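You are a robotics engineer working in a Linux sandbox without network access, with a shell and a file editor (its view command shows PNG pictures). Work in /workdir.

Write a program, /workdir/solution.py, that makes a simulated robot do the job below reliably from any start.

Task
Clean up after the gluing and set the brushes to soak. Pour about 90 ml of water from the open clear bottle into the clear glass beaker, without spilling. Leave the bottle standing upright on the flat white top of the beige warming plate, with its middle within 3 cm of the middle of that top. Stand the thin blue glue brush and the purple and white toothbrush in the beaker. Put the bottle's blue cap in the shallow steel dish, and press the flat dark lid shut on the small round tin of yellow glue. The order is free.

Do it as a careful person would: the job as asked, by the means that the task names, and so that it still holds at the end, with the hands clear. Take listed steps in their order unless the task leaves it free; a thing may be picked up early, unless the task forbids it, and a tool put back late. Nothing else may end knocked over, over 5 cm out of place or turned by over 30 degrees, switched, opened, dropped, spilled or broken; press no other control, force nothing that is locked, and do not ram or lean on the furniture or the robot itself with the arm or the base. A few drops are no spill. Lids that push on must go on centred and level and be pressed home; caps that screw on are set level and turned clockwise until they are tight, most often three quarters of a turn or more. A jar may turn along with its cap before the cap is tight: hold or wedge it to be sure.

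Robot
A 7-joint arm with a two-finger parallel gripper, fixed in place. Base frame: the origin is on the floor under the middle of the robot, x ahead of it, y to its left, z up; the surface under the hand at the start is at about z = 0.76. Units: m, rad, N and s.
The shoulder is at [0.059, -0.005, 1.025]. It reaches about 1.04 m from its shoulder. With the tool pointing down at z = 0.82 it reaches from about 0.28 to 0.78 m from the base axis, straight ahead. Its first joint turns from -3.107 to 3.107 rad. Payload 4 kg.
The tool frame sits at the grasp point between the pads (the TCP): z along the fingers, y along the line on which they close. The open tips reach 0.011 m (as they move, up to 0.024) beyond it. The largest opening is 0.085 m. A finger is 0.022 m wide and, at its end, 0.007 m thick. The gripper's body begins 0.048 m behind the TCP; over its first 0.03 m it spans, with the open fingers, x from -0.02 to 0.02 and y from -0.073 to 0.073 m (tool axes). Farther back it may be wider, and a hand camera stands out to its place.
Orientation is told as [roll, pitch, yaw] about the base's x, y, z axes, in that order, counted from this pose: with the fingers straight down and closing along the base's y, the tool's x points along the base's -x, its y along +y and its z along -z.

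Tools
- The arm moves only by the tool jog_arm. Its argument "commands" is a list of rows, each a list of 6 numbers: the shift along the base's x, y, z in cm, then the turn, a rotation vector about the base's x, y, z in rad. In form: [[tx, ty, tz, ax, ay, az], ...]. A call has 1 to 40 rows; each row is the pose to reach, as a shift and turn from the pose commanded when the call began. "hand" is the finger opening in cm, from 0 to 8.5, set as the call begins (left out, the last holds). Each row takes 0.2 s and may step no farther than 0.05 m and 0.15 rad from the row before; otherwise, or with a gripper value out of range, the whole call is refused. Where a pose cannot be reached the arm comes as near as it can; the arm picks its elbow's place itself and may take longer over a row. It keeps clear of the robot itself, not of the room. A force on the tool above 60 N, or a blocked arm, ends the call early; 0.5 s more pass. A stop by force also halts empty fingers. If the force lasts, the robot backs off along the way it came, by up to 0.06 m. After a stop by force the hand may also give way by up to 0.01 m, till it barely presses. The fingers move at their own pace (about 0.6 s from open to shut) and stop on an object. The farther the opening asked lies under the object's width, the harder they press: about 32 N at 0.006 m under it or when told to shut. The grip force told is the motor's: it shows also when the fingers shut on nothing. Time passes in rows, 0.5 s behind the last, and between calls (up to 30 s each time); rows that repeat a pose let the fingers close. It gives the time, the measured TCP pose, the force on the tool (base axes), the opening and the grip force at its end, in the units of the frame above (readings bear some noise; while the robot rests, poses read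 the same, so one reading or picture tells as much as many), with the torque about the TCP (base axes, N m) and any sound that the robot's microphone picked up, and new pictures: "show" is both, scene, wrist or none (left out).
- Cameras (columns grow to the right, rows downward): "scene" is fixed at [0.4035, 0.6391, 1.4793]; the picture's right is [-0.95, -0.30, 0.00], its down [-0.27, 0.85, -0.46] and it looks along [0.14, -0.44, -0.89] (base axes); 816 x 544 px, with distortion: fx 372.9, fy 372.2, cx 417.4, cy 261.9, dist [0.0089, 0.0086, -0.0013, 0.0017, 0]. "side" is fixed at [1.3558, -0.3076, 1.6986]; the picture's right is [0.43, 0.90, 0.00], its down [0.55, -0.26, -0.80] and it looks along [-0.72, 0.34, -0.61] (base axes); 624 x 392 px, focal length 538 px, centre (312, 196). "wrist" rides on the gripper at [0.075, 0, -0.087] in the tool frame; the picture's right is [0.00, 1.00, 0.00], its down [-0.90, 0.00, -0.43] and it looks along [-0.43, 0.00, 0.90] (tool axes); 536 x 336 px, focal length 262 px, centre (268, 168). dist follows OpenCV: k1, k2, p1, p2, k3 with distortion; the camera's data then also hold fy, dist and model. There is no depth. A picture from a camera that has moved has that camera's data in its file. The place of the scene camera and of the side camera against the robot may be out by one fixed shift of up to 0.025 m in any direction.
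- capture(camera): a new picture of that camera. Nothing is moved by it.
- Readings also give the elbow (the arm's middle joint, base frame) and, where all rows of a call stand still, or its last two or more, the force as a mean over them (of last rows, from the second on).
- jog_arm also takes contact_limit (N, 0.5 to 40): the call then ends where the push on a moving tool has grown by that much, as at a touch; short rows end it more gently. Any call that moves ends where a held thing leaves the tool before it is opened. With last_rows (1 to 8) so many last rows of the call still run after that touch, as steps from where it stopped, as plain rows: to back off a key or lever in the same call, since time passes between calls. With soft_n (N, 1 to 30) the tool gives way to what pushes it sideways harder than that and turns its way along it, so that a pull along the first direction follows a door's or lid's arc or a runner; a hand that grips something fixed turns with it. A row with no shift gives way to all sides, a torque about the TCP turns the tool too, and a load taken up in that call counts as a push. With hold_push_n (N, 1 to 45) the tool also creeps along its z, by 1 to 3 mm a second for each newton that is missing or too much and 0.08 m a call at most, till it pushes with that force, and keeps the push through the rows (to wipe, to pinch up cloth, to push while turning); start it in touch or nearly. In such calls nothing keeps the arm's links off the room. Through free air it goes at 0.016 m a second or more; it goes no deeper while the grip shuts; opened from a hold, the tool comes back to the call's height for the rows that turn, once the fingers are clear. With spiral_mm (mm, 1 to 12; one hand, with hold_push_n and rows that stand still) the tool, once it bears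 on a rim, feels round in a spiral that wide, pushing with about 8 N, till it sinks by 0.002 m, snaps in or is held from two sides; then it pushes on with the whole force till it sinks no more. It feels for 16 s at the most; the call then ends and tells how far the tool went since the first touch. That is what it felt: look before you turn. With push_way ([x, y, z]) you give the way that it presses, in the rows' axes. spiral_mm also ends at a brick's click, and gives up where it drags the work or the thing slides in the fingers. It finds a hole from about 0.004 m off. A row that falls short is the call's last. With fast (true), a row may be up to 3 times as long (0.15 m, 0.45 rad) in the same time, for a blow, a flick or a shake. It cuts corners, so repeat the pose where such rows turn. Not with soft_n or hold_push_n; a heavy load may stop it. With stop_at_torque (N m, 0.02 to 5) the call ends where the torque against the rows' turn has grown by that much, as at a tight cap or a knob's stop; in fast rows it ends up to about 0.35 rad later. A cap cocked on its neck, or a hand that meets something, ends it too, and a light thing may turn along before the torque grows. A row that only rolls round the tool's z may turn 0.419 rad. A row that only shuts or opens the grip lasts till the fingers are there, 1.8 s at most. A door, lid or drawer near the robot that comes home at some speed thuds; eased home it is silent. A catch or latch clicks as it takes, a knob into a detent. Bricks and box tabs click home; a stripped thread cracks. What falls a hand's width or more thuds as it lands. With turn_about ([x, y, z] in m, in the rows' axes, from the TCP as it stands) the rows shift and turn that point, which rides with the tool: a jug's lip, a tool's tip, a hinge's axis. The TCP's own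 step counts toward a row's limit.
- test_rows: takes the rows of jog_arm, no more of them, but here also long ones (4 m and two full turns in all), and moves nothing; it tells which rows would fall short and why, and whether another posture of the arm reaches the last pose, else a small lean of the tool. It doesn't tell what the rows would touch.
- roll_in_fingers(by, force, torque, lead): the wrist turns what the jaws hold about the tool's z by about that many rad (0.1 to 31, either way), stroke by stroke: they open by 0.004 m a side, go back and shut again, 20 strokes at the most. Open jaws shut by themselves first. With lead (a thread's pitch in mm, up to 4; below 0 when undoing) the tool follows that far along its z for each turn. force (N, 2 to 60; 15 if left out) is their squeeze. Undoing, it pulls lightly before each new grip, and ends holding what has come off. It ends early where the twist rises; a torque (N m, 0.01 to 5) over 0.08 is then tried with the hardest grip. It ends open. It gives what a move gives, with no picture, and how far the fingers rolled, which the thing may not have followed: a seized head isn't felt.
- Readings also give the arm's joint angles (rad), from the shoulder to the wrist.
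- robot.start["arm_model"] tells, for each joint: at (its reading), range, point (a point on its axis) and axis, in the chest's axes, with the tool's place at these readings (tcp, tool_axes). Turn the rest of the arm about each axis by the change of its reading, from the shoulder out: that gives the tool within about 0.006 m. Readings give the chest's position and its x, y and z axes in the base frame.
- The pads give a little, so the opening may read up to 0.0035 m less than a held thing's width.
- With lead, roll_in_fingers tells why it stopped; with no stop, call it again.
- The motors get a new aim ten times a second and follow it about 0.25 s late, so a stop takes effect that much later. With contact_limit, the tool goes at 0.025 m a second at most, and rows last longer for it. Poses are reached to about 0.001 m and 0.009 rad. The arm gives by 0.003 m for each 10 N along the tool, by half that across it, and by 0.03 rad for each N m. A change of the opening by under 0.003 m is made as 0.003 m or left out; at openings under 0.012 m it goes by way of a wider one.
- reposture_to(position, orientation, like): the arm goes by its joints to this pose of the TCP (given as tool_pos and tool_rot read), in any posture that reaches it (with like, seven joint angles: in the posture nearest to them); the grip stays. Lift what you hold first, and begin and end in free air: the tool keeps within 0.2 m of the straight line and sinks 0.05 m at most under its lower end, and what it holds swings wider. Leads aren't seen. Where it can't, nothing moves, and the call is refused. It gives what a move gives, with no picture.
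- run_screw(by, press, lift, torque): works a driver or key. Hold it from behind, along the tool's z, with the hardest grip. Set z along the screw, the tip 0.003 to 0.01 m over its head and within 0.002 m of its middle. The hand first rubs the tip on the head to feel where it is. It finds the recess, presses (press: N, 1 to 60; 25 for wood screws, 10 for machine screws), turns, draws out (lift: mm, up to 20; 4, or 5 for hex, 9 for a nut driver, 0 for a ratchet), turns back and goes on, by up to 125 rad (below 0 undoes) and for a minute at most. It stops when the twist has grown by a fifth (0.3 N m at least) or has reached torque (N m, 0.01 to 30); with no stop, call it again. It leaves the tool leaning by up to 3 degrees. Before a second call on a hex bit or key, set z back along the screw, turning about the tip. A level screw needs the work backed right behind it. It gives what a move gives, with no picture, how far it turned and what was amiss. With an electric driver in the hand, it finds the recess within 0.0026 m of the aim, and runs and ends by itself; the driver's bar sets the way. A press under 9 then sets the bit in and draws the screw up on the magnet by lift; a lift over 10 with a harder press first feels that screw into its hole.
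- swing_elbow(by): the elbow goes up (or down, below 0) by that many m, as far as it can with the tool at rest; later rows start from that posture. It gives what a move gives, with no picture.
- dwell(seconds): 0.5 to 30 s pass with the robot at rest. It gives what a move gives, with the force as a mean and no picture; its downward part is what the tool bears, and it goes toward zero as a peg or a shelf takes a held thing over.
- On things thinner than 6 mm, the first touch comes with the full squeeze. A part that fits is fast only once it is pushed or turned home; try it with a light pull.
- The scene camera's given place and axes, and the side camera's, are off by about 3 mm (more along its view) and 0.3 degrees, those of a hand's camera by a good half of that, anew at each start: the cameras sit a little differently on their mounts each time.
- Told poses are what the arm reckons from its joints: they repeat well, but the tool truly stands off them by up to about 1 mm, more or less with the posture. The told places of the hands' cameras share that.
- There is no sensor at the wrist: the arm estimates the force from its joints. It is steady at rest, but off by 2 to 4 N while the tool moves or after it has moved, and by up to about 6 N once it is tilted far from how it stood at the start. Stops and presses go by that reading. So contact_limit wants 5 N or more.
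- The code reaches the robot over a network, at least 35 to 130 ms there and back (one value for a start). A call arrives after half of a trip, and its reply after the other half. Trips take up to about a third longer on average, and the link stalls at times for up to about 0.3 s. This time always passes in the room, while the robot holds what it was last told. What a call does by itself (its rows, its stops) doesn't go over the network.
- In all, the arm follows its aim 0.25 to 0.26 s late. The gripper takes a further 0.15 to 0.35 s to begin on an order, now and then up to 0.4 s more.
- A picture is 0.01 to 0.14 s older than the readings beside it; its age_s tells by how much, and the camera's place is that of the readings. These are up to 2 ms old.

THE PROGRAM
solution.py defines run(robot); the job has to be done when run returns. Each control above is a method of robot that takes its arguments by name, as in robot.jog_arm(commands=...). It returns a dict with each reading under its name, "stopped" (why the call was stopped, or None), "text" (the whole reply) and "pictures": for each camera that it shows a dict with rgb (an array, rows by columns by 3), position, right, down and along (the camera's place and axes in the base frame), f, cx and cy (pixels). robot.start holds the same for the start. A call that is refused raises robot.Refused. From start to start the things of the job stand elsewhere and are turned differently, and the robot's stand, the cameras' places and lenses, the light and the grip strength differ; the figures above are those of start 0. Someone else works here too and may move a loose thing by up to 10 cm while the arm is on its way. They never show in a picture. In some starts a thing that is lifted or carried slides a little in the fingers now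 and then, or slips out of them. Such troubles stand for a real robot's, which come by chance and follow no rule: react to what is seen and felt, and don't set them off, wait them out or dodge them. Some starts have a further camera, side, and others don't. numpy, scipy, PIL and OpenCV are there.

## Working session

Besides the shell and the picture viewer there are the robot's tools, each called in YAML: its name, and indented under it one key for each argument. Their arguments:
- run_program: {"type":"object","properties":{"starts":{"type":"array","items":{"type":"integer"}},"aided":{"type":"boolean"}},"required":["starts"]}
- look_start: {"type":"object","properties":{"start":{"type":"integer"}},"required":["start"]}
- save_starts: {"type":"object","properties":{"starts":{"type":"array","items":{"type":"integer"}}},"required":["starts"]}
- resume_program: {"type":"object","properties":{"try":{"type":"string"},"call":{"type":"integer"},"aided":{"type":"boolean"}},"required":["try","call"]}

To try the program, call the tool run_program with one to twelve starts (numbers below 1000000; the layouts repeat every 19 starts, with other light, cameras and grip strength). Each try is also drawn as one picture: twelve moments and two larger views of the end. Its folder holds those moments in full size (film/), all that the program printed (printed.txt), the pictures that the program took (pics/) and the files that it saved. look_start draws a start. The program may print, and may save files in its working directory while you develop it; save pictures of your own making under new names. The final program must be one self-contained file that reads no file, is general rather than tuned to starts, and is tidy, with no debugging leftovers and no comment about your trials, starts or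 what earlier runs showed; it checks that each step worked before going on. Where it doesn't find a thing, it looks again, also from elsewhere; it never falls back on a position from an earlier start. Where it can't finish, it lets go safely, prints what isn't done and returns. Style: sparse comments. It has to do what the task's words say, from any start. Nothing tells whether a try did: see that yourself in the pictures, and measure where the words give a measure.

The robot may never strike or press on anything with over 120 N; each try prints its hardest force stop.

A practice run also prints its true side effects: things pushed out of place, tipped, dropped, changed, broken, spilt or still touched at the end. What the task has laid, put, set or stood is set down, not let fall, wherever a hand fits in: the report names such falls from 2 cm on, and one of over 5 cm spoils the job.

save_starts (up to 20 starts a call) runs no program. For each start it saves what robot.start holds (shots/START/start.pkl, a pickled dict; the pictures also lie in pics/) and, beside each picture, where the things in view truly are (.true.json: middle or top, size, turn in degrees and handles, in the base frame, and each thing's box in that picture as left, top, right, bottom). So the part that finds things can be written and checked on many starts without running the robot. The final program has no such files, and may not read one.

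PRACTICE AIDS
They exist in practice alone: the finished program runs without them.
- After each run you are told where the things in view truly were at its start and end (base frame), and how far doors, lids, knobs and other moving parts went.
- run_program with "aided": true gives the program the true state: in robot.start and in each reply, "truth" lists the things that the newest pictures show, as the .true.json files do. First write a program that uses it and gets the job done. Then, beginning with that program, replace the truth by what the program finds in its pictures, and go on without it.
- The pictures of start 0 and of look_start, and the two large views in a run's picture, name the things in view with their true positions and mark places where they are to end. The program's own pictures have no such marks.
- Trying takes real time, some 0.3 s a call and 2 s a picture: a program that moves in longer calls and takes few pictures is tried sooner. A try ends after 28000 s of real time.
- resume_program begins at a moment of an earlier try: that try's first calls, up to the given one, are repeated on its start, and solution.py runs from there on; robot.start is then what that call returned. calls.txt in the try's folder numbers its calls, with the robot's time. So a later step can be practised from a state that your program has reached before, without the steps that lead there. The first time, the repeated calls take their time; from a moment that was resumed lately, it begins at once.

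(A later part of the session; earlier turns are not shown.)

```bash
cd /workdir && cat src/d_find.py
```

```text
# ---------------------------------------------------------------- finding things

def ramp(value, low, high):
    return np.clip((value - low) / (high - low), 0, 1)


def blue(r, g, b):
    return ramp((b - g) / (b + 30), 0.08, 0.24) * ramp(g - r, -5, 5)


def purple(r, g, b):
    return ramp((np.minimum(r, b) - g) / (b + 30), 0.05, 0.18) * ramp(b - r, -10, 10)


def yellow(r, g, b):
    return ramp((g - b) / (g + 30), 0.12, 0.26)


def dull(r, g, b):
    return ramp((np.maximum(r, b) - np.minimum(r, b)) / (g + 30), 0.26, 0.16) * ramp(g, 200, 140)


def beige(r, g, b):
    return ramp((g - b) / (g + 30), 0.02, 0.06) * ramp(np.abs(r - g) / (g + 30), 0.12, 0.07) * ramp(g, 70, 110)


def white(r, g, b):
    return ramp(np.abs(r - b) / (g + 30), 0.16, 0.1) * ramp(g, 90, 130) * (1 - beige(r, g, b))


Round = namedtuple("Round", "radius height rings colour least")
Stick = namedtuple("Stick", "length handle width colour")

# Rings are (radius, height, weight). Lengths of a stick count from the end of its handle.
ROUND = {
    "pot": Round(0.041, 0.098, [(0.0395, 0.095, 0.6), (0.0405, 0.005, 0.4)], None, 0.42),
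    "dispenser": Round(0.03, 0.093, [(0.0235, 0.089, 1.0)], None, 0.5),
    "cap": Round(0.0235, 0.026, [(0.0235, 0.026, 1.0)], blue, 0.35),
    "tin": Round(0.03, 0.02, [(0.028, 0.018, 1.0)], yellow, 0.35),
    "lid": Round(0.0315, 0.008, [(0.0318, 0.0065, 1.0)], dull, 0.4),
    "dish": Round(0.051, 0.028, [(0.0505, 0.026, 0.5), (0.042, 0.008, 0.5)], None, 0.35),
    "bottle": Round(0.035, 0.136, [(0.0155, 0.136, 0.3), (0.0184, 0.136, 0.3), (0.034, 0.088, 0.25), (0.0175, 0.112, 0.15)],
                    None, 0.3),
    "beaker": Round(0.037, 0.095, [(0.0335, 0.094, 0.75), (0.033, 0.001, 0.25)], None, 0.22),
}
STICK = {"glue brush": Stick(0.138, 0.1, 0.011, blue), "toothbrush": Stick(0.181, 0.104, 0.013, purple)}
MOUTH = (0.0155, 0.0184)
PLATE_HALF, PLATE_HEIGHT = (0.1, 0.055), 0.074


def colour_map(views, patch, colour, height):
    """How much of the colour the views agree on at each cell of a level plane."""
    total, count = np.zeros(patch.shape, np.float32), np.zeros(patch.shape, np.float32)
    for view in views:
        total += view.flat(colour(*np.moveaxis(view.rgb, -1, 0)) * view.free, patch, height)
        count += view.flat(view.free, patch, height)
    return total / np.maximum(count, 0.5)


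def round_score(views, patch, kind, lift=0.0, coloured=True):
    score = 0
    for radius, height, weight in kind.rings:
        total, count = ring_votes(views, patch, radius, height + lift)
        score = score + weight * total / np.maximum(count + min(0.15 * (len(views) - 1), 0.7), 0.75)
    if kind.colour and coloured:
        disc = np.ones((int(1.2 * kind.radius / patch.cell),) * 2, np.float32)
        score = score * ramp(spread(colour_map(views, patch, kind.colour, kind.height + lift), disc / disc.size), -0.1, 0.5)
    return score


def bar_kernel(cell, angle, inner, outer):
    """Mean over a turned rectangle, and over the frame between it and a larger one."""
    size = int(np.hypot(*outer) / cell) + 2
    x, y = np.mgrid[-size:size + 1, -size:size + 1] * cell
    u, v = np.abs(x * np.cos(angle) + y * np.sin(angle)), np.abs(y * np.cos(angle) - x * np.sin(angle))
    core, whole = (ramp(a - u, -cell / 2, cell / 2) * ramp(b - v, -cell / 2, cell / 2) for a, b in (inner, outer))
    return (core / core.sum()).astype(np.float32), ((whole - core) / (whole - core).sum()).astype(np.float32)


def best_bar(patch, inside, around, inner, outer, angles):
    found = []
    for angle in angles:
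        core, frame = bar_kernel(patch.cell, angle, inner, outer)
        xy, score = patch.peak(spread(inside, core) + spread(around, frame))
        found.append((score, angle, xy))
    return max(found, key=lambda f: f[0])


def find_bar(views, patch, maps, inner, outer):
    """Score, angle and middle of a rectangle: first roughly, then on a finer grid."""
    _, angle, xy = best_bar(patch, *maps(patch), inner, outer, np.arange(0, np.pi, 0.09))
    near = Patch.around(xy, outer[0] + 0.02, patch.cell / 2)
    return best_bar(near, *maps(near), inner, outer, angle + np.arange(-0.07, 0.071, 0.01))


def find_stick(views, patch, kind, before=0.0):
    """Score, end of the handle and the bearing from there to the bristles (as `before` if the ends aren't in view)."""
    def maps(where):
        share = colour_map(views, where, kind.colour, 0.008)
        bridge = cv2.getStructuringElement(cv2.MORPH_ELLIPSE, (int(0.005 / where.cell) * 2 + 1,) * 2)
        return cv2.morphologyEx(share, cv2.MORPH_CLOSE, bridge), -share

    inner = np.array([kind.handle, kind.width]) / 2
    score, angle, xy = find_bar(views, patch, maps, inner, inner + [0.01, 0.006])

    def neck_contrast(way):
        along, across = np.meshgrid(inner[0] + np.arange(0.004, 0.036, 0.002), [0, -0.012, 0.012])
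        points = at_height(xy, 0.008) + along[..., None] * heading(way) + across[..., None] * heading(way + np.pi / 2)
        colours = [v.at(v.rgb, points) for v in views if v.at(v.free, points).min() > 0.5]
        return np.median([np.minimum(norm(c[0] - c[1]), norm(c[0] - c[2])).mean() for c in colours]) if colours else np.nan

    ends = np.array([neck_contrast(angle), neck_contrast(angle + np.pi)])
    angle += np.pi * (np.cos(angle - before) < 0 if np.isnan(ends).any() else np.argmax(ends))
    return score, xy - inner[0] * heading(angle)[:2], angle


def find_standing(views, xy, kind):
    """Score and points along a stick that stands in the beaker at `xy` and leans on its rim."""
    way, aside, back = grid(np.arange(72) * np.pi / 36, np.linspace(-0.024, 0.024, 7), [-0.01, 0.0, 0.01, 0.02, 0.028])
    inside = np.hypot(aside, back) < 0.03
    tip = (at_height(xy, 0.005) + aside[:, None] * heading(way + np.pi / 2) - back[:, None] * heading(way))[inside]
    axis = unit(at_height(xy, 0.097) + 0.029 * heading(way[inside]) - tip)
    points = tip[:, None] + np.linspace(0, kind.length, 24)[:, None] * axis[:, None]
    handle = points[:, int(24 * (1 - kind.handle / kind.length)) + 1:]
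    total = 0
    for view in views:
        share = cv2.morphologyEx(kind.colour(*np.moveaxis(view.rgb, -1, 0)), cv2.MORPH_CLOSE, np.ones((7, 7)))
        total = total + view.at(cv2.GaussianBlur(share, (0, 0), 2.0), handle).mean(1)
    return total.max() / len(views), points[np.argmax(total)]


def find_plate(views, patch):
    def maps(where):
        return [0.5 * colour_map(views, where, colour, PLATE_HEIGHT) for colour in (white, beige)]

    return find_bar(views, patch, maps, np.array(PLATE_HALF), np.array(PLATE_HALF) + 0.01)


def height_map(views, patch, tallest=0.2):
    """Height at which the views agree on the texture of each cell, unless its rays are better explained elsewhere."""
    textures = []
    for view in views:
        grey = np.log(view.rgb.mean(-1) + 20)
        detail = cv2.GaussianBlur(grey, (0, 0), 1.0) - cv2.GaussianBlur(grey, (0, 0), 3.0)
        free = cv2.erode(view.free, np.ones((7, 7)))
        detail = detail / np.sqrt(cv2.GaussianBlur(detail ** 2, (0, 0), 3.0) + 0.035 ** 2) * free
        textures.append(np.dstack([detail, detail ** 2, free]))
    best, heights = np.zeros(patch.shape, np.float32), np.zeros(patch.shape, np.float32)
    for height in np.arange(0, tallest, 0.004):
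        total, power, count = cv2.split(sum(v.flat(t, patch, height) for v, t in zip(views, textures)))
        pairs, square = (cv2.GaussianBlur(a, (0, 0), 2.0) for a in (total ** 2 - power, count * (count - 1)))
        agreement = pairs / (square + 5)
        heights[agreement > best] = height
        best = np.maximum(best, agreement)
    sure = best > 0.2
    points, score, votes = np.c_[patch.places()[sure], TABLE + heights[sure]], best[sure], np.zeros(sure.sum())
    for view in views:
        column, row = np.round(view.pixels(points)).astype(int).T
        inside = (column >= 0) & (column < view.free.shape[1]) & (row >= 0) & (row < view.free.shape[0])
        pixel, strongest = (row[inside], column[inside]), np.zeros_like(view.free)
        np.maximum.at(strongest, pixel, score[inside])
        first = score[inside] > 0.7 * cv2.dilate(strongest, np.ones((5, 5)))[pixel]
        votes[inside] += view.free[pixel] * (first - 0.5)
    sure[sure] = votes > 0
    return heights * sure


def find_wall(views, patch, heights):
    """Middle, facing, half length and top of the tall straight board, followed along its top for as long as its colour lasts."""
    points, tops = patch.places()[heights > 0.14], heights[heights > 0.14]
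    if len(points) < 60:
        return None
    trials = [(a, np.histogram(points @ heading(a)[:2], np.arange(-1.5, 1.5, 0.004))) for a in np.arange(-1.57, 1.57, 0.02)]
    angle, (counts, edges) = max(trials, key=lambda t: ndimage.uniform_filter1d(t[1][0] * 1.0, 3).max())
    across, along = heading(angle)[:2], heading(angle + np.pi / 2)[:2]
    offset = edges[np.argmax(ndimage.uniform_filter1d(counts * 1.0, 3))] + 0.002
    own = np.abs(points @ across - offset) < 0.012
    offset -= np.sign(offset) * 0.006
    top, sure = np.median(tops[own]), points[own] @ along
    steps = np.arange(-1.0, 1.0, 0.005)
    line_points = np.c_[offset * across + steps[:, None] * along, np.full(len(steps), TABLE + top - 0.008)]
    colours = np.array([v.at(v.rgb, line_points) for v in views]) + 10
    seen = np.array([v.at(v.free, line_points) > 0.99 for v in views])
    hues = colours / colours.sum(-1, keepdims=True)
    known = np.abs(steps[:, None] - sure).min(1) < 0.005
    alike = (norm(hues - np.median(hues[seen & known], 0)) < 0.05) & seen
    goes_on = ndimage.uniform_filter1d((alike.sum(0) + 0.1) / (seen.sum(0) + 0.1), 7) > 0.5
    parts, _ = ndimage.label(goes_on | known)
    span = steps[np.isin(parts, parts[np.searchsorted(steps, np.percentile(sure, [10, 30, 50, 70, 90]))]) & (parts > 0)]
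    return offset * across + (span.min() + span.max()) / 2 * along, angle, np.ptp(span) / 2, top


def filled(heights, cell, bridge):
    """Closes the outlines in a height map to solid shapes and drops specks."""
    solid, link = np.zeros_like(heights), np.ones((int(bridge / cell),) * 2)
    for level in np.arange(0.014, heights.max(), 0.008):
        tall = heights > level
        parts, _ = ndimage.label(cv2.dilate(tall.astype(np.uint8), link))
        for n, box in enumerate(ndimage.find_objects(parts), 1):
            cells = np.argwhere(tall[box] & (parts[box] == n)) + [box[0].start, box[1].start]
            if len(cells) * cell ** 2 > 6e-5:
                cv2.fillConvexPoly(solid, cv2.convexHull(cells[:, ::-1].astype(np.int32)), float(level) + 0.006)
    return solid


def fixtures(views, patch, movable, near):
    """Heights of all that stands about, but for the `movable` circles. The board is sought at x under `near`."""
    heights, places = height_map(views, patch), patch.places()
    apart = np.min([norm(places - xy) - radius for xy, radius in movable], 0)
    heights[apart < 0.012] = 0
    wall = find_wall(views, patch, heights * (places[..., 0] < near))
    if wall is None:
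        return filled(heights, patch.cell, 0.02)
    middle, angle, half, top = wall
    ahead, aside = (places - middle) @ heading(angle)[:2], np.abs((places - middle) @ heading(angle + np.pi / 2)[:2])
    board = (ahead < 0.006) & (ahead > -0.03) & (aside < half + 0.015)
    sockets = (ahead > 0) & (ahead < 0.042) & (aside < half - 0.015)
    plugs = filled(np.minimum(heights, top) * sockets * (ahead > 0.012), patch.cell, 0.005)
    return np.max([filled(heights * (ahead > 0.045), patch.cell, 0.02), board * (top + 0.028), plugs,
                   sockets * (apart > 0.04) * (top - 0.02)], 0)


# ---------------------------------------------------------------- close measuring

def circle(radius, height, count=48):
    return radius * heading(np.arange(count) * 2 * np.pi / count) + height * UP


def placed(pose, points):
    return pose[0] + points @ pose[1].T


def silhouette(view, pose, radius, height):
    """Outline of a low cylinder: its foot where the wall faces the camera, else its top."""
    foot = placed(pose, circle(radius, 0.0, 72))
    facing = ((foot - pose[0]) * (view.position - foot)).sum(-1) > 0
    return foot + np.where(facing, 0.0, height)[:, None] * pose[1][:, 2]


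def normals(curve):
    return unit(np.gradient(curve, axis=-2))[..., ::-1] * [1, -1]


def trace(view, outline, spreads, reaches):
    """Offsets, each about within its spread, that lay curves on edges; and the share of the curves that do."""
    offsets, share = np.zeros(len(spreads)), 0.0
    for reach in reaches:
        pixels = view.pixels(outline(offsets))
        normal = normals(pixels)
        steps = np.arange(-reach, reach + 0.01, 0.2)
        samples = pixels[..., None, :] + steps[:, None] * normal[..., None, :]
        step = 0.8 * normal[..., None, :]
        edge = norm(view.sample(view.rgb, samples + step) - view.sample(view.rgb, samples - step))
        edge = ndimage.gaussian_filter1d(ndimage.uniform_filter1d(edge, 3, -2), 3.0, -1)
        goal = (pixels * normal).sum(-1) + steps[edge.argmax(-1)]
        seen = view.sample(view.free, samples).min(-1) > 0.99
        weight = seen * ramp(edge.max(-1) - edge.min(-1), 2, 14)

        def misses(trial):
            return (view.pixels(outline(trial)) * normal).sum(-1) - goal

        offsets = optimize.least_squares(lambda t: np.r_[(weight * misses(t)).ravel(), 0.5 * t / spreads], offsets,
                                         x_scale=spreads, loss="cauchy", f_scale=0.12 * reach + 0.2).x
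        share = ((weight > 0.2) & (np.abs(misses(offsets)) < 0.8)).sum() / max(seen.sum(), 20)
    return offsets, share


def lock_on(view, outline, trials):
    """The trial whose outline lies best on edges."""
    pixels = view.pixels(np.array([outline(trial) for trial in trials]))
    step, soft = 3 * normals(pixels), cv2.GaussianBlur(view.rgb, (0, 0), 1.5)
    edge = ramp(norm(view.sample(soft, pixels + step) - view.sample(soft, pixels - step)), 3, 25)
    return trials[np.argmax((edge * view.sample(view.free, pixels)).reshape(len(trials), -1).sum(1))]


def mount_error(views):
    """How far the camera sits off its told place, in the tool's axes, by the edges of the pads in the mean of the views."""
    picture, pose, gap = views[0].shot
    mean = View(dict(picture, rgb=np.mean([view.rgb for view in views], 0)), pose, gap)
    mean.free[:] = 1
    ends = np.array([[(7, 0.1, 0), (-7, 0.1, 0)], [(-11, 0.1, -5), (-11, 0.1, -34)], [(10.9, 1.55, -4), (10.9, 1.55, -34)],
                     [(10.9, 6.75, -12), (10.9, 6.75, -34)], [(10.9, 2.5, -37.4), (10.9, 5.8, -37.4)]]) / 1000
    edges = np.linspace(ends[:, 0], ends[:, 1], 16, axis=1) + [0, gap / 2, tip_reach(gap)]

    def outline(offsets):
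        return placed(pose, np.r_[edges, edges * [1, -1, 1]] - offsets @ CAMERA_AXES)

    aside = np.linspace(-0.005, 0.005, 11)
    rough = lock_on(mean, outline, np.stack(grid(aside, aside, np.linspace(-0.012, 0.012, 13)), -1))
    more, share = trace(mean, lambda o: outline(rough + o), np.array([0.003, 0.003, 0.006]), (3, 2, 1.6))
    return (rough + more) @ CAMERA_AXES * (share > 0.6)


def fit_lid(view, tool, held):
    """How the lid truly sits in the fingers; None if it isn't seen."""
    def outline(offsets):
        return silhouette(view, compose(tool, (held[0] + offsets, held[1])), *ROUND["lid"][:2])

    shifts = np.stack(grid(np.linspace(-0.02, 0.02, 21), [0.0], np.linspace(-0.014, 0.014, 15)), -1)
    fits = []
    for rough in np.zeros(3), lock_on(view, outline, shifts):
        more, share = trace(view, lambda o: outline(rough + o), np.array([0.003, 0.001, 0.002]), (6, 4, 2, 1.6))
        fits.append((share - 5 * norm(rough + more), rough + more))
    merit, offsets = max(fits, key=lambda f: f[0])
    return (held[0] + offsets, held[1]) if merit > 0.4 else None


def fit_bottle(view, tool, held):
    """How the bottle sits in the fingers after a slide, by the dark ring of its mouth; None if no slide is seen."""
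    mouth = placed(held, ROUND["bottle"].height * UP)
    grey = np.log(cv2.GaussianBlur(view.rgb.mean(-1), (0, 0), 1.0) + 10)

    def rings(offsets, radii):
        points = np.concatenate([circle(radius, 0.0) for radius in radii]) @ flipped(about_y(offsets[..., 3]) @ held[1])
        points = placed(tool, points + (mouth + offsets[..., :3] @ CAMERA_AXES)[..., None, :])
        return points.reshape(offsets.shape[:-1] + (len(radii), -1, 3))

    def merit(trials, margin):
        levels = view.at(grey, rings(trials, np.add.outer(MOUTH, [-margin, margin]).ravel()))
        darkness = np.tanh((levels[:, [0, 3]] - levels[:, [1, 2]]) / 0.15).mean((1, 2))
        at_pads = trials[:, :3] @ CAMERA_AXES + mouth - about_y(trials[:, 3]) @ mouth
        return darkness - 8 * norm(at_pads) - 0.15 * np.abs(trials[:, 3])

    along, across, aside, angle = grid(np.arange(-10, 4) * 0.003, np.arange(-3, 4) * 0.004, [-0.001, 0, 0.001],
                                       np.arange(-40, 26) * 0.018)
    axes = np.array([held[1][:, 2], np.cross([0, 1, 0], held[1][:, 2]), [0, 1, 0]])
    trials = np.c_[(about_y(angle) @ mouth - mouth + np.c_[along, across, aside] @ axes) @ CAMERA_AXES.T, angle]
    trials = trials[np.argsort(-merit(trials, 0.0008))[:8]]
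    steps = np.array([0.001, 0.001, 0.003, 0.1]) * np.stack(grid(*[np.arange(-2, 3)] * 4), -1)
    for scale, margin in (0.4, 0.0005), (0.15, 0.0003):
        trials = (trials[:, None] + scale * steps).reshape(-1, 4)
        trials = trials[np.argsort(-merit(trials, margin))[:3]]
    more, _ = trace(view, lambda o: rings(trials[0] + o, MOUTH), np.array([0.001, 0.001, 0.002, 0.05]), (2.4, 1.6))
    offsets = trials[0] + more
    shift, spin = offsets[:3] @ CAMERA_AXES, about_y(offsets[3])
    moved, still = merit(np.array([offsets, np.zeros(4)]), 0.0005)
    if moved < max(0.3, still + 0.1) or norm(np.cross(shift, unit(mouth - CAMERA_AT))) < 0.002:
        return None
    return mouth + shift + spin @ (held[0] - mouth), spin @ held[1]


def fit_ring(view, xy, radius, height):
    """Middle of a level ring, more exactly."""
    offsets, share = trace(view, lambda o: at_height(xy + o[:2], 0.0) + circle(radius + o[2], height, 72),
                           np.full(3, 0.002), (2.4, 1.6, 1.6))
    return xy + offsets[:2] if share > 0.4 else xy


# ---------------------------------------------------------------- water

BORE, BEAKER_WALL, BEAKER_FLOOR = 0.0326, 0.0345, 0.002
LIP = np.array([0.018, 0.0, 0.136])
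TILTS = np.arange(0.7, 1.91, 0.01)


def volume_left(tilt):
    """The ml that the bottle keeps at this tilt."""
    x, z = grid(np.arange(-0.03275, 0.033, 0.0005), np.arange(0.00325, 0.136, 0.0005))
    width = 2 * np.sqrt(np.maximum(np.interp(z, [0.088, 0.112], [0.033, 0.0155]) ** 2 - x ** 2, 0))
    weir = max(h * np.cos(tilt) - 0.0155 * np.sin(tilt) for h in (0.112, 0.136)) + 0.001
    return 0.25 * (width * ramp(weir - z * np.cos(tilt) + x * np.sin(tilt), -0.0005, 0.0005)).sum()


VOLUMES = np.array([volume_left(tilt) for tilt in TILTS])


def tilt_for(left):
    return float(np.interp(-left, -VOLUMES, TILTS))


def bottle_over(xy, head, tilt):
    """Pose of the bottle with its lip over the middle of the beaker and its wall clear of the rim."""
    down = np.linspace(0, LIP[2], 273)
    out = np.interp(down, [0.024, 0.048], [0.002, 0.017])
    spare = np.interp(tilt, [0.6, 1.3], [0.022, 0.0])
    over = down * np.sin(tilt) - out * np.cos(tilt) < 0.044 + spare
    drop = max((down * np.cos(tilt) + out * np.sin(tilt))[over].max(), 0.007)
    frame = about_z(head) @ about_y(tilt)
    return at_height(xy, ROUND["beaker"].height + drop + 0.008 + spare) - apply(frame, LIP), frame


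def exposed_like(view, other):
    return view.rgb * np.median((other.rgb + 5) / (view.rgb + 5), (0, 1))


def stirring(first, second, lip):
    """How far the change between two views below the lip stands out from their noise."""
    change = norm(cv2.GaussianBlur(second.rgb - exposed_like(first, second), (0, 0), 1.5))
    aside = unit(np.cross(lip - first.position, UP))
    across, down = np.meshgrid(np.linspace(-0.008, 0.008, 41), np.linspace(-0.001, 0.03, 61))
    near = first.at(change, lip + across[..., None] * aside - down[..., None] * UP)
    return np.percentile(near, 97) / (np.median(change) + 0.5)


def rim_seen(view, xy):
    """True if the beaker's rim, or the part of it that is in view, lies there."""
    patch = Patch.around(xy, 0.042, 0.001)
    total, count = ring_votes([view], patch, *ROUND["beaker"].rings[0][:2])
    return (total / np.maximum(count, 0.25))[norm(patch.places() - xy) < 0.007].max() > 0.35


def beaker_middle(views, xy, way):
    """The beaker's place along the way of sight, more exactly, by the dark line of its near rim."""
    trials = at_height(xy, ROUND["beaker"].height) + np.linspace(-0.003, 0.003, 61)[:, None] * heading(way)
    arc, darkness = heading(way + np.linspace(-1.1, 1.1, 61)), 0
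    for view in views:
        grey = np.log(cv2.GaussianBlur(view.rgb.mean(-1), (0, 0), 0.7) + 10)
        inner, rim, outer = (view.at(grey, trials[:, None] - (BEAKER_WALL + off) * arc) for off in (-0.002, 0, 0.002))
        darkness = darkness + np.tanh((np.minimum(inner, outer) - rim) / 0.15).mean(1)
    return trials[np.argmax(darkness), :2]


def gauge(before, after, xy, least):
    """The ml in the beaker, by how far up its far wall the picture has changed since it held `least`."""
    amounts, way = np.arange(least, 180.0, 0.5), bearing(at_height(xy, 0.0) - after.position)
    levels = at_height(beaker_middle([before, after], xy, way), BEAKER_FLOOR + amounts * 1e-6 / (np.pi * BORE ** 2))
    points, old = levels[:, None] + BEAKER_WALL * heading(way + np.linspace(-0.9, 0.9, 61)), exposed_like(before, after)
    change = norm(ndimage.gaussian_filter(after.at(after.rgb, points) - before.at(old, points), (1, 1.5, 0), mode="nearest"))
    texture = before.at(cv2.GaussianBlur(norm(cv2.morphologyEx(old, cv2.MORPH_GRADIENT, np.ones((3, 3)))), (0, 0), 1.0), points)
    trust = 1 / (1 + (texture / 40) ** 2)
    wet = (trust * (ramp(change - 0.15 * texture, 4, 14) - 0.5)).sum(1) / (trust.sum(1) + 3)
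    return float(amounts[np.argmax(np.cumsum(wet))])
```

```bash
cd /workdir && cat src/b_kin.py src/c_view.py src/e_arm.py
```

```text
# ---------------------------------------------------------------- arm model

class Kinematics:
    """Works on many postures at once."""

    def __init__(self, start):
        model, chest = start["arm_model"], np.array(start["chest position"])
        self.at, self.limits = np.array(model["at"]), np.array(model["range"])
        self.points, self.axes = np.array(model["point"]) + chest, unit(np.array(model["axis"], float))
        self.tcp, self.frame = np.array(model["tcp"]) + chest, np.array(model["tool_axes"]).T
        self.skew = np.array([np.cross(np.eye(3), a) for a in self.axes])
        self.shoulder = np.r_[self.points[0, :2], self.points[1, 2]]
        self.lengths = norm(np.diff([self.shoulder, self.points[3], self.points[5], self.tcp], axis=0))

    def forward(self, q):
        sine, versine = np.sin(q - self.at)[..., None, None], 1 - np.cos(q - self.at)[..., None, None]
        turns = np.eye(3) + sine * self.skew + versine * (self.skew @ self.skew)
        frame, shift = np.broadcast_to(np.eye(3), (len(q), 3, 3)), np.zeros((len(q), 3))
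        points, axes = np.empty((len(q), 7, 3)), np.empty((len(q), 7, 3))
        for j in range(7):
            points[:, j], axes[:, j] = frame @ self.points[j] + shift, frame @ self.axes[j]
            frame = frame @ turns[:, j]
            shift = points[:, j] - frame @ self.points[j]
        return frame @ self.tcp + shift, frame @ self.frame, points, axes

    def track(self, q, pose, rounds=3):
        """Least joint motion to the pose, as the arm's own controller makes it."""
        for n in range(rounds + 1):
            tcp, frame, points, axes = self.forward(q)
            spin = 0.5 * np.cross(flipped(frame), flipped(np.broadcast_to(pose[1], frame.shape))).sum(1)
            error = np.concatenate([pose[0] - tcp, 0.3 * spin], -1)
            if n == rounds:
                return q, norm(error), points
            jacobian = np.concatenate([np.cross(axes, tcp[:, None] - points), 0.3 * axes], -1)
            step = apply(jacobian, np.linalg.solve(flipped(jacobian) @ jacobian + 2e-5 * np.eye(6), error[..., None])[..., 0])
            q = q + step * np.minimum(1, 0.5 / np.maximum(np.abs(step).max(1), 1e-9))[:, None]

    def posture(self, pose, swivel):
        """Joint angles for the pose with the elbow swung out of the upright plane by `swivel`."""
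        upper, fore, hand = self.lengths
        reach = pose[0] - hand * pose[1][..., 2] - self.shoulder
        reach = np.broadcast_to(reach, (len(swivel), 3))
        way, length = unit(reach), np.clip(norm(reach), 0.15, upper + fore - 1e-3)
        along = (upper ** 2 - fore ** 2 + length ** 2) / (2 * length)
        out = apply(turn(way * swivel[:, None]), unit(UP - way * way[:, 2:]))
        elbow = way * along[:, None] + out * np.sqrt(upper ** 2 - along ** 2)[:, None]
        side = np.where(np.cos(bearing(elbow) - bearing(reach)) < 0, -1, 1)
        q1, q2 = bearing(elbow * side[:, None]), side * np.arccos(elbow[:, 2] / upper)
        frame = about_z(q1) @ about_y(q2)
        forearm = apply(flipped(frame), unit(reach - elbow))
        q3, q4 = -bearing(forearm), np.arccos(forearm[:, 2])
        rest = flipped(frame @ about_z(-q3) @ about_y(q4)) @ pose[1] @ about_z(np.pi)
        q5, q6 = -bearing(rest[..., 2]), np.arccos(np.clip(rest[:, 2, 2], -1, 1))
        q7 = -np.arctan2(rest[:, 2, 1], -rest[:, 2, 0])
        return self.track(np.stack([q1, q2, q3, q4, q5, q6, q7], -1), pose, 4)[0]

    def slack(self, q):
        return np.minimum(q - self.limits[:, 0], self.limits[:, 1] - q).min(-1)


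def tip_reach(gap):
    """How far the finger tips stand beyond the TCP."""
    return np.sqrt(0.057 ** 2 - (gap / 2 - 0.005) ** 2) - 0.0322


def hand_balls(gap):
    """Balls (x, y, z, radius in the tool frame) that cover the hand."""
    tip, half = tip_reach(gap), gap / 2
    balls = [(0, 0, z, 0.046) for z in (-0.115, -0.15, -0.19, -0.23, -0.27)]
    balls += [(0, 0, -0.075, 0.028), (0.055, 0, -0.11, 0.018), (0, 0, -0.31, 0.062)]
    for s in (-1, 1):
        balls += [(x, s * (half + 0.004), tip - z, 0.006) for x in (-0.006, 0.006) for z in (0.006, 0.016, 0.027)]
        balls += [(0, s * (half + 0.014), tip - 0.044, 0.018), (0, s * (half / 2 + 0.033), tip / 2 - 0.061, 0.021),
                  (0, s * (half / 4 + 0.043), -0.076, 0.022), (0, s * 0.028, -0.08, 0.028),
                  (0.079, s * 0.011, -0.091, 0.022), (-0.044, s * 0.011, -0.091, 0.023),
                  (0.06, s * 0.031, -0.14, 0.023), (0.06, s * 0.01, -0.14, 0.023)]
    return np.array(balls)


class Room:
    """What stands on the bench: fixtures as a field of distances, loose things as upright cylinders."""

    def __init__(self):
        self.cylinders, self.field, self.low, self.cell = {}, np.ones((2, 2, 2)), np.zeros(3), 0.005
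        self.leeway = 0.0

    def furnish(self, patch, heights):
        heights = ndimage.maximum_filter(heights, 2)[::2, ::2]
        self.low, self.cell = at_height(patch.low, 0.0), 2 * patch.cell
        if heights.any():
            empty = heights[..., None] <= np.arange(0, 0.4, self.cell)
            self.field = ndimage.distance_transform_edt(empty, sampling=self.cell).astype(np.float32)

    def clearance(self, centres, radii, skip=()):
        index = np.moveaxis((centres - self.low) / self.cell, -1, 0)
        gap = ndimage.map_coordinates(self.field, index, order=1, mode="nearest")
        for name, parts in self.cylinders.items():
            for xy, radius, top in parts if name not in skip else ():
                flat = np.hypot(centres[..., 0] - xy[0], centres[..., 1] - xy[1]) - radius
                high = centres[..., 2] - TABLE - top
                outside = np.hypot(np.maximum(flat, 0), np.maximum(high, 0))
                gap = np.minimum(gap, outside + np.minimum(np.maximum(flat, high), 0))
        return (gap - radii).min(-1)

    def hand_clearance(self, pose, balls, skip=()):
        centres = pose[0][..., None, :] + balls[:, :3] @ flipped(pose[1])
        big = balls[:, 3] > 0.015
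        floor = (centres[..., big, 2] - balls[big, 3]).min(-1) - TABLE + 0.01
        return np.minimum(self.clearance(centres, balls[:, 3], skip) + self.leeway, floor)

    def arm_clearance(self, points):
        s = np.linspace(0, 1, 6)[:, None]
        upper = points[:, 1, None] * (1 - s[2:]) + points[:, 3, None] * s[2:]
        fore = points[:, 3, None] * (1 - s[1:]) + points[:, 5, None] * s[1:]
        centres = np.concatenate([upper, fore], 1)
        pole = norm(centres[..., :2] - POLE).min(1) - 0.11
        return np.min([self.clearance(centres, 0.06, ["arm"]), centres[..., 2].min(1) - TABLE - 0.16, pole], 0)


# ---------------------------------------------------------------- pictures

class Patch:
    """A level grid over the bench; rows run along x, columns along y."""

    def __init__(self, low, high, cell):
        self.low, self.cell = np.array(low, float), cell
        self.shape = tuple(np.round((np.array(high) - self.low) / cell).astype(int) + 1)

    @classmethod
    def around(cls, xy, half, cell):
        return cls(np.array(xy[:2]) - half, np.array(xy[:2]) + half, cell)

    def place(self, index):
        return self.low + np.array(index, float) * self.cell

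    def places(self):
        return self.place(np.moveaxis(np.indices(self.shape), 0, -1))

    def peak(self, score):
        """Place and value of the highest score, between the cells."""
        index = np.array(np.unravel_index(np.argmax(score), score.shape))
        near = np.pad(score, 1, mode="edge")[index[0]:index[0] + 3, index[1]:index[1] + 3]
        shift = [0.5 * (a - c) / min(a - 2 * b + c, -1e-9) for a, b, c in (near[:, 1], near[1])]
        return self.place(index + np.clip(shift, -0.5, 0.5)), float(near[1, 1])


class View:
    """A picture of the hand camera, without the fingers."""

    def __init__(self, picture, pose, gap, mount=(0.0, 0.0, 0.0)):
        self.shot = picture, pose, gap
        self.rgb = np.ascontiguousarray(picture["rgb"]).astype(np.float32)
        self.position = picture["position"] + pose[1] @ mount
        axes = np.array([picture["right"], picture["down"], picture["along"]], float)
        self.focal = picture["f"]
        lens = np.array([[self.focal, 0, picture["cx"] - 0.5], [0, self.focal, picture["cy"] - 0.5], [0, 0, 1]])
        self.matrix = lens @ axes
        self.free = np.ones(self.rgb.shape[:2], np.float32)
        for outline in finger_outlines(gap):
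            self.hide(pose[0] + outline @ pose[1].T)

    def hide(self, points):
        cv2.fillConvexPoly(self.free, cv2.convexHull(np.round(self.pixels(points)).astype(np.int32)), 0)

    def without(self, points):
        other = copy.copy(self)
        other.free = self.free.copy()
        other.hide(points)
        return other

    def pixels(self, points):
        local = (points - self.position) @ self.matrix.T
        return local[..., :2] / np.maximum(local[..., 2:], 1e-3)

    def flat(self, image, patch, height):
        """The picture as it would lie on a level plane at that height."""
        origin = at_height(patch.low, height) - self.position
        warp = self.matrix @ np.array([[0, patch.cell, 0], [patch.cell, 0, 0], origin]).T
        return cv2.warpPerspective(image, warp, patch.shape[::-1], flags=cv2.INTER_LINEAR | cv2.WARP_INVERSE_MAP)

    def seen(self, patch, height):
        return (self.flat(self.free, patch, height) > 0.99).astype(np.float32)

    @staticmethod
    def sample(image, pixels):
        rows = pixels.astype(np.float32).reshape(len(pixels) if pixels.ndim > 2 else 1, -1, 2)
        values = cv2.remap(image, rows[..., 0], rows[..., 1], cv2.INTER_LINEAR)
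        return values.reshape(pixels.shape[:-1] + image.shape[2:])

    def at(self, image, points):
        return self.sample(image, self.pixels(points))


def finger_outlines(gap):
    tip, half = tip_reach(gap), gap / 2
    parts = [(0.013, half - 0.002, half + 0.01, tip - 0.04, tip + 0.002),
             (0.015, half - 0.002, half + 0.03, tip - 0.052, tip - 0.036),
             (0.021, half * 0.8, half + 0.04, -0.065, tip - 0.053), (0.02, 0, 0.06, -0.08, -0.06)]
    return [np.stack(grid([-x, x], [s * a, s * b], [c, d]), -1) for x, a, b, c, d in parts for s in (-1, 1)]


def edge_field(image, floor):
    """Twice the direction of the edge at each cell, as a vector that is long where the edge is clear."""
    dx, dy = (cv2.Scharr(image, -1, a, 1 - a, scale=1 / 32) for a in (0, 1))
    xx, yy, xy = (cv2.GaussianBlur((a * b).mean(-1), (0, 0), 0.8) for a, b in ((dx, dx), (dy, dy), (dx, dy)))
    return (xx - yy) / (xx + yy + floor ** 2), 2 * xy / (xx + yy + floor ** 2)


def ring_kernel(radius, cell, width=0.7):
    size = int(radius / cell) + 3
    x, y = np.mgrid[-size:size + 1, -size:size + 1]
    weight = np.exp(-0.5 * ((np.hypot(x, y) - radius / cell) / width) ** 2)
    return (weight / weight.sum()).astype(np.float32), 2 * np.arctan2(y, x).astype(np.float32)


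def spread(image, kernel):
    return cv2.filter2D(image, -1, kernel, borderType=cv2.BORDER_CONSTANT)


def ring_votes(views, patch, radius, height, floor=2.0):
    """Sum over the views of how well a level ring about each cell lies on edges, and the number of those views."""
    weight, angle = ring_kernel(radius, patch.cell)
    total, count = np.zeros(patch.shape, np.float32), np.zeros(patch.shape, np.float32)
    for view in views:
        seen = cv2.erode(view.seen(patch, height), np.ones((5, 5)))
        if not seen.any():
            continue
        box = ndimage.find_objects(seen.astype(int))[0]
        cosine, sine = edge_field(view.flat(view.rgb, patch, height)[box], floor)
        seen = seen[box]
        total[box] += spread(cosine * seen, weight * np.cos(angle)) + spread(sine * seen, weight * np.sin(angle))
        count[box] += spread(seen, weight)
    return total, count


# ---------------------------------------------------------------- moving

Leg = namedtuple("Leg", "pose balls skip", defaults=[()])
TRAVEL_HEIGHT = 0.31
IMPOSSIBLE = -9.0


class Arm:
    def __init__(self, robot):
        self.robot, self.last = robot, robot.start
        self.kin, self.room = Kinematics(robot.start), Room()
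        self.room.cylinders["arm"] = [(self.kin.shoulder[:2], 0.06, self.kin.shoulder[2] - TABLE + 0.06)]
        self.pose, self.heard = self.measured(), ""

    def measured(self):
        frame = Rotation.from_euler("xyz", self.last["tool_rot"]).as_matrix() @ TOOL_DOWN
        return np.array(self.last["tool_pos"], float), frame

    @property
    def joints(self):
        return np.array(self.last["joint angles"], float)

    @property
    def gap(self):
        return self.last["finger_gap"]

    def follow(self, poses, **options):
        """Returns False if the arm stopped or fell short."""
        for i in range(0, len(poses), 40):
            part = poses[i:i + 40]
            rows = [np.r_[100 * (p - self.pose[0]), turn_of(r @ self.pose[1].T)].tolist() for p, r in part]
            self.last = self.robot.jog_arm(commands=rows, **options)
            self.heard += self.last["text"].partition("heard:")[2].partition("\n")[0]
            if self.last["stopped"] or "out of reach" in self.last["text"]:
                self.pose = self.measured()
                return False
            self.pose = part[-1]
        return True

    def attempt(self, *poses, step=0.035, angle=0.1, **options):
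        path = route([self.pose, *poses], step, angle)[1:]
        return self.follow(path + path[-1:], **options)

    def go(self, *poses, **options):
        if not self.attempt(*poses, **options):
            raise Failed("the arm was stopped on its way")
        real = self.measured()
        if norm(real[0] - self.pose[0]) > 0.0018 or norm(turn_of(real[1] @ self.pose[1].T)) > 0.015:
            self.pose = real

    def grip(self, gap):
        self.follow([self.pose] * 6, hand=100 * float(np.clip(gap, 0, 0.085)))

    def reposture(self, pose, q):
        rot = Rotation.from_matrix(pose[1] @ TOOL_DOWN).as_euler("xyz")
        try:
            self.last = self.robot.reposture_to(position=pose[0].tolist(), orientation=rot.tolist(), like=q.tolist())
        except self.robot.Refused:
            return False
        self.pose = self.measured()
        if self.last["stopped"]:
            raise Failed("the arm was stopped on its way")
        arrived = norm(self.pose[0] - pose[0]) < 0.004
        if arrived:
            self.pose = pose
        return arrived

    def overhead(self, pose):
        """A pose high above this one, drawn in as far as the arm's reach needs."""
        place = pose[0] + np.maximum(TABLE + TRAVEL_HEIGHT - pose[0][..., 2:], 0) * UP
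        wrist = place - self.kin.lengths[2] * pose[1][..., 2] - self.kin.shoulder
        most = np.sqrt(np.maximum((self.kin.lengths[:2].sum() - 0.04) ** 2 - wrist[..., 2] ** 2, 0))
        return place - np.maximum(norm(wrist[..., :2]) - most, 0)[..., None] * heading(bearing(wrist)), pose[1]

    def rehearse(self, q, path):
        """Follows the path in thought. Returns the least room left to the joints' limits and to the arm's links."""
        slack, clear = np.full(len(q), 1.0), np.full(len(q), 1.0)
        for pose in path:
            before = q
            q, error, points = self.kin.track(q, pose, 2)
            lost = (error > 0.002) | (np.abs(q - before).max(1) > 0.5)
            slack = np.minimum(slack, np.where(lost, -1, self.kin.slack(q)))
            clear = np.minimum(clear, self.room.arm_clearance(points))
        return slack, clear

    def ways(self, legs, cost, from_here=False):
        """Candidates for which all legs can be moved, best first, each as (index, poses, first posture, score)."""
        if from_here:
            legs = [legs[0]._replace(pose=self.pose)] + legs
        clear = np.full(len(cost), 1.0)
        for before, leg in zip(legs, legs[1:]):
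            alive = np.flatnonzero(clear > 0)
            for pose in line(take(before.pose, alive), take(leg.pose, alive), 0.02, 0.15) if len(alive) else ():
                clear[alive] = np.minimum(clear[alive], self.room.hand_clearance(pose, leg.balls, leg.skip))
        merit = np.interp(clear, [0.0, 0.007, 0.025], [0.0, 0.45, 0.75]) - cost
        free = np.array([i for i in np.argsort(-merit) if clear[i] > 0], int)
        for part in np.split(free, np.arange(300, len(free), 300)) if len(free) else ():
            index, swivel = grid(part, [0.0] if from_here else [0.0, -0.35, 0.35, -0.7, 0.7])
            poses = [take(leg.pose, index) for leg in legs]
            q = np.tile(self.joints, (len(index), 1)) if from_here else self.kin.posture(poses[0], swivel)
            slack, links = self.rehearse(q, route(poses))
            score = merit[index] + np.minimum(slack, 0.4) + 6 * np.minimum(links, 0.04) - 0.08 * np.abs(swivel)
            good = np.array([i for i in np.argsort(-score) if slack[i] > 0.08 and links[i] > 0], int)
            for i in good[np.sort(np.unique(index[good], return_index=True)[1])][:30]:
                yield index[i], [take(pose, i) for pose in poses[from_here:]], q[i], score[i]

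    def ease(self, legs, cost, leads_on=lambda index: True):
        return next((score for index, _, _, score in self.ways(legs, cost) if leads_on(index)), IMPOSSIBLE)

    def possible(self, *plan):
        return self.ease(*plan) > IMPOSSIBLE

    def set_out(self, legs, cost, leads_on=lambda index: True, steady=False):
        """Goes to the first leg of the best candidate, in a straight line if `steady`. Returns its index and its poses."""
        for index, poses, q, _ in self.ways(legs, cost, steady):
            if not leads_on(index):
                continue
            if steady:
                self.go(poses[0], step=0.025)
                return index, poses
            if self.reposture(poses[0], q):
                slack, links = self.rehearse(self.joints[None], route(poses))
                if slack[0] > 0.04 and links[0] > -0.005:
                    return index, poses
        raise NoWay("the arm finds no free way")
```

```bash
cd /workdir && cp -r src bak/src_021 && cat ed.py && cat t76.py && cat exp/dev.py exp/e8.py exp/r_close.py && python3 t76.py 021
```

```text
def sub(f,*pairs):
    f='/workdir/'+f; s=open(f).read()
    for a,b in zip(pairs[::2],pairs[1::2]):
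        assert s.count(a)==1,(s.count(a),a); s=s.replace(a,b)
    open(f,'w').write(s)

def cut(f,a,b,new):
    """replace from marker a up to (not including) marker b"""
    s=open('/workdir/'+f).read(); assert s.count(a)==1,a; i=s.index(a); k=s.index(b,i) if b else len(s); open('/workdir/'+f,'w').write(s[:i]+new+s[k:])
"""t76.py RUN: true ml from the close-ups against the gauge; strips of each round"""
from lib import *
from mont import mont
D=pickle.load(open(f'pour{sys.argv[1]}.pkl','rb'))
def vw(p): return View(p['pic'],p['pose'],p['gap'],p['mount'])
def unroll(v,xy,ml,side=0,half=1.0,n=100,r=BORE):
    a=bearing(at_height(xy,0.)-v.position)+side+np.linspace(-half,half,n)
    return v.at(v.rgb,at_height(xy,.002+ml*1e-6/(np.pi*BORE**2))[:,None]+r*heading(a))
ml=np.arange(118,64.9,-.5); ims=[]
for s,d in D.items():
    est=[]
    for c in d['close']:
        v=vw(c); xy=(c['T'] if c['T'] is not None else c['spots']['beaker'][0])[:2]
        for side in 0,np.pi:
            g=np.log(unroll(v,xy,ml,side,1.1 if side==0 else .9,90).mean(-1)+10)
            e=np.median(np.abs(ndimage.gaussian_filter1d(g,2.5,0,order=1)),1) if side==0 else np.median(-ndimage.gaussian_filter1d(g,2.5,0,order=2),1)
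            est.append(float(ml[6:-6][np.argmax(e[6:-6])]))
    b=vw(d['before']); print(s,'gauge',[g for _,g in d['after']],'now',[gauge(b,vw(a),a['spots']['beaker'][0],0) for a,_ in d['after']],'true %.1f'%np.median(est),est)
    row=[]; m=np.arange(125,24.9,-.5)
    for a,g in d['after'][-2:]:
        v=vw(a); xy=a['spots']['beaker'][0]; xy=beaker_middle([b,v],xy,bearing(at_height(xy,0.)-v.position)); u=[unroll(x,xy,m,0,1.0,70,BEAKER_WALL) for x in (b,v)]
        im=np.uint8(np.clip(np.hstack([u[1][...,::-1]*1.4,np.repeat(norm(u[1]-u[0])[...,None]*4,3,-1)]),0,255)).copy(); y=int((125-g)*2); im[y:y+1,65:78]=(0,0,255); row.append(im)
    im=np.hstack([np.uint8(np.clip(u[0][...,::-1]*1.4,0,255))]+row); im=np.pad(im,((0,5),(0,355-im.shape[1]),(0,0))); cv2.putText(im,s[9:],(3,14),0,.5,(0,255,255),1); ims.append(im)
cv2.imwrite('v/s.jpg',mont(ims,4),[1,93])
import pickle, time
LOG=[]
def truth(r):
    return {x['name']:x for x in r['truth']}
def snap(a,tag='',cam='wrist',**kw):
    r=a.robot.capture(camera=cam); pic=r['pictures'][cam]
    LOG.append(dict(tag=tag,cam=cam,pic=pic,pose=a.measured(),gap=a.gap,truth=r.get('truth'),**kw))
    return pic
def save(name='log.pkl'): pickle.dump(LOG,open(name,'wb'))
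def brief(r):
    return ' | '.join(l for l in r['text'].split('\n') if not l.startswith(('chest','elbow','joint','tool_','stops so')))
def tb(T,n):
    return [x for x in T if x['name']==n][0] if any(x['name']==n for x in T) else None
def true_room(a,T):
    P=T['warming plate'].get('top',T['warming plate'].get('centre'))
    r=a.room
    r.add('plate',P,0.074,0,(0.07,0.11)); r.add('uv',(P[0],P[1]-0.25),0.06,0,(0.07,0.11))
    r.add('board',(P[0]-0.32,P[1]-0.1),0.17,0,(0.02,0.39))
    for dy in (0.23,0.03,-0.17): r.add(f'plug{dy}',(P[0]-0.279,P[1]+dy),0.126,0,(0.022,0.02))
    r.add('pot',(P[0]+0.058,P[1]+0.318),0.098,0.04); r.add('disp',(P[0]+0.063,P[1]+0.51),0.092,0,(0.029,0.029))
    r.add('charger',(P[0],P[1]+0.2),0.028,0,(0.075,0.048)); r.add('spray',(P[0]+0.27,P[1]-0.2),0.26,0.06)
    for n,k,rad,h in [('rinse bottle','bottle',.035,.136),('lab beaker','beaker',.038,.095),('screw dish','dish',.05,.028),('cap','cap',.024,.026),('tin of ultraviolet glue','tin',.03,.02)]:
        if n in T: r.add(k,T[n]['centre'],h,rad)
def model_start(robot,n):
    if 'arm_model' not in robot.start: robot.start['arm_model']=MODEL
def look_pose(target,dist,head,dep,under):
    R=hand_frame(head+np.pi,-(np.pi/2-dep-CAMERA_TILT)) if under else hand_frame(head,np.pi/2-dep+CAMERA_TILT)
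    al=R@np.array([-0.431,0,0.9024])
    return np.array(target)-al*dist-R@CAMERA_AT,R
def try_look(a,pose,tag,skip=()):
    hb=hand_balls(a.gap)
    sws=np.array([-.9,-.6,-.3,0,.3,.6,.9]); up=(pose[0]*[1,1,0]+[0,0,max(1.08,pose[0][2])],pose[1]); q=a.kin.posture(up,sws)
    _,s,c=a.rehearse(q,route([up,pose]),hb,skip); j=np.argmax(np.minimum(np.minimum(s,10*c),0.2)-0.02*abs(sws))
    if s[j]<0.05 or c[j]<0.012: print('skip',tag,s[j],c[j]); return
    a.reposture(up,q[j]); a.go(up,pose); snap(a,tag); a.go(up)
import builtins
def print(*a,**k):
    with open('log.txt','a') as f: builtins.print(*a,file=f)
import traceback, inspect
def tpose(t):
    return {k:(np.round(v,4).tolist() if not isinstance(v,str) else v) for k,v in t.items() if k not in('name','box','size','handles') and v is not None and not isinstance(v,dict)}
class Dev(Job):
    def look(self):
        r=self.robot.capture(camera='wrist'); pic=r['pictures']['wrist']
        tag='/'.join(f.function for f in inspect.stack()[1:6] if f.function not in('look_past_load','run','<module>','approach','tried','work'))
        LOG.append(dict(tag=tag,cam='wrist',pic=pic,pose=self.measured(),gap=self.gap,truth=r.get('truth'),load=self.load,held=self.held,spots={k:tuple(v) for k,v in self.spots.items()},t=r.get('t',self.last['t'])))
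        if self.load and r.get('truth'):
            t=tb(r['truth'],NAMES[self.load]); c=self.carried()
            mid=placed(c,np.array([STICK[self.load].length/2,0,0]) if self.load in STICK else UP*ROUND[self.load].height/2)
            if t and 'centre' in t and (self.load!='bottle' or norm(np.array(t['centre'])-mid)>.003): print('  held',len(LOG)-1,self.load,'true-exp (tool mm)',(1000*(np.array(t['centre'])-mid)@self.measured()[1]).round(1),round(self.gap,4),self.last['finger_force'])
        return View(pic,self.measured(),self.gap,self.mount)
    def detect(self,name,views,patch,margin=0.,lift=0.):
        old=self.spots.get(name)
        ok=super().detect(name,views,patch,margin,lift)
        if len(views)<10 or not ok:
            t=tb(LOG[-1]['truth'] or [],NAMES[name]); s=self.spots.get(name)
            mid=s and (s.xy+(STICK[name].length/2*heading(s.angle)[:2] if name in STICK else 0))
            print('  detect',len(LOG)-1,name,len(views),bool(ok),ok and mid.round(4),'moved',ok and old and round(1000*norm(s.xy-old.xy)),'err',ok and t and (1000*(mid-t['centre'][:2])).round(1))
        return ok
    def refit(self,view):
        old=self.held; super().refit(view); c=UP*ROUND[self.load].height
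        if old is not self.held or self.load=='lid': print('  refit',len(LOG)-1,old is not self.held,(1000*(placed(self.held,c)-placed(old,c))).round(1),turn_of(self.held[1]@old[1].T).round(3))
    def follow(self,poses,**o):
        ok=super().follow(poses,**o)
        if not ok or 'heard' in self.last['text'] or 'contact_limit' in o and self.load: print('  jog',self.last['t'],'to',poses[-1][0].round(4),'at',self.last['tool_pos'],'load z',self.load and self.carried()[0][2].round(4),'F',self.last['force'],self.gap,self.last['finger_force'],(self.last['stopped'] or '')[:60],self.last['text'].partition('heard')[2][:30].split('\n')[0])
        return ok
    def reposture(self,pose,q):
        try: ok=super().reposture(pose,q)
        except Failed: print('  reposture stopped',self.last['t'],self.last['tool_pos'],self.gap,self.last['stopped'][:60],self.last['text'].partition('heard')[2][:30].split('\n')[0]); raise
        if not ok or 'heard' in self.last['text']: print('  refused',pose[0].round(2),q.round(2),brief(self.last)[-200:])
        return ok
    def set_out(self,*a,**k):
        t0=time.process_time(); i,p=super().set_out(*a,**k)
        print('  plan',self.last['t'],i,'q',self.joints.round(1),[np.round(v[0],3) for v in self.rehearse(self.joints[None],route(p))],round(time.process_time()-t0,1)); return i,p
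    def close_on(self,name,*a):
        super().close_on(name,*a); print('  got',name,self.last['t'],self.gap,self.last['finger_force'])
    def tilt(self,head,a,b,pace):
        super().tilt(head,a,b,pace); print('  tilt',self.last['t'],round(np.degrees(b),1),'left',self.left,'poured',self.poured)
    def tried(self,action,title):
        print(title,getattr(action,'__name__',None) or action.func.__name__,self.last['t']); r=super().tried(action,title); print('  ->',r); return r
def logged(f,n=lambda r:r):
    def g(*a,**k):
        r=f(*a,**k); print('  ',f.__name__,len(LOG)-1,n(r)); return r
    return g
stirring=logged(stirring,lambda r:round(r,1)); mount_error=logged(mount_error,lambda r:(1000*r@CAMERA_AXES.T).round(1)); gauge=logged(gauge,lambda r:np.round(r,2)); find_standing=logged(find_standing,lambda r:round(r[0],2))
NAMES=dict(bottle='rinse bottle',beaker='lab beaker',cap='cap',dish='screw dish',tin='tin of ultraviolet glue',lid='glue tin lid',pot='tool pot',plate='warming plate')
NAMES.update({'glue brush':'glue brush','toothbrush':'toothbrush'})
Job=Dev; real_run=run
def run(robot):
    try: real_run(robot)
    except Exception: print(traceback.format_exc()); builtins.print('CRASH')
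    save(); builtins.print(open('log.txt').read().split('\n')[-2])
class Dev2(Job):
    def park_bottle(self):
        super().park_bottle()
        xy=self.spots['beaker'].xy
        head,dep,dist=grid(HEADS,[.3,.4,.5],[.19,.22])
        pose=sighting(hand_frame(head+np.pi,-(np.pi/2-dep-CAMERA_TILT)),at_height(xy,.03),dist[:,None])
        legs=[Leg(self.overhead(pose),hand_balls(OPEN)),Leg(pose,hand_balls(OPEN))]; cost=1.0*dep
        for k in range(2):
            try: i,(_,p)=self.set_out(legs,cost)
            except NoWay: return
            self.step_to(p); self.closeup(); self.retreat(); cost=cost+np.maximum(1.2-np.abs(wrap(head-head[i])),0)
    def closeup(self): self.look()
Job=Dev2
021_start61002 gauge [67.0, 81.5, 86.5] now [67.0, 81.5, 86.5] true 91.8 [89.0, 92.5, 92.5, 91.0]
021_start61006 gauge [70.0, 90.0] now [70.0, 90.0] true 86.5 [83.5, 86.0, 87.0, 91.0]
021_start62000 gauge [57.5, 90.0] now [57.5, 90.0] true 87.5 [85.5, 87.5, 87.5, 91.0]
021_start62001 gauge [57.5, 98.0] now [57.5, 98.0] true 105.5 [104.5, 107.5, 101.5, 106.5]
021_start62002 gauge [61.5, 87.0] now [61.5, 87.0] true 89.0 [86.0, 90.0, 91.5, 88.0]
021_start62003 gauge [62.5, 88.5] now [62.5, 88.5] true 84.5 [84.5, 84.5, 84.0, 85.5]
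021_start62004 gauge [66.0, 88.5] now [66.0, 88.5] true 87.2 [90.0, 88.5, 83.0, 86.0]
021_start62005 gauge [48.0, 96.0] now [48.0, 96.0] true 96.5 [94.5, 96.5, 96.5, 99.0]
021_start62006 gauge [54.0, 89.0] now [54.0, 89.0] true 88.2 [92.0, 91.0, 82.0, 85.5]
021_start62007 gauge [64.0, 88.5] now [64.0, 88.5] true 81.5 [77.5, 80.5, 82.5, 87.0]
021_start62008 gauge [52.5, 86.5] now [52.5, 86.5] true 90.2 [86.0, 92.0, 91.5, 89.0]
021_start62009 gauge [79.5, 87.0] now [79.5, 87.0] true 85.2 [85.0, 85.5, 85.0, 86.0]
```

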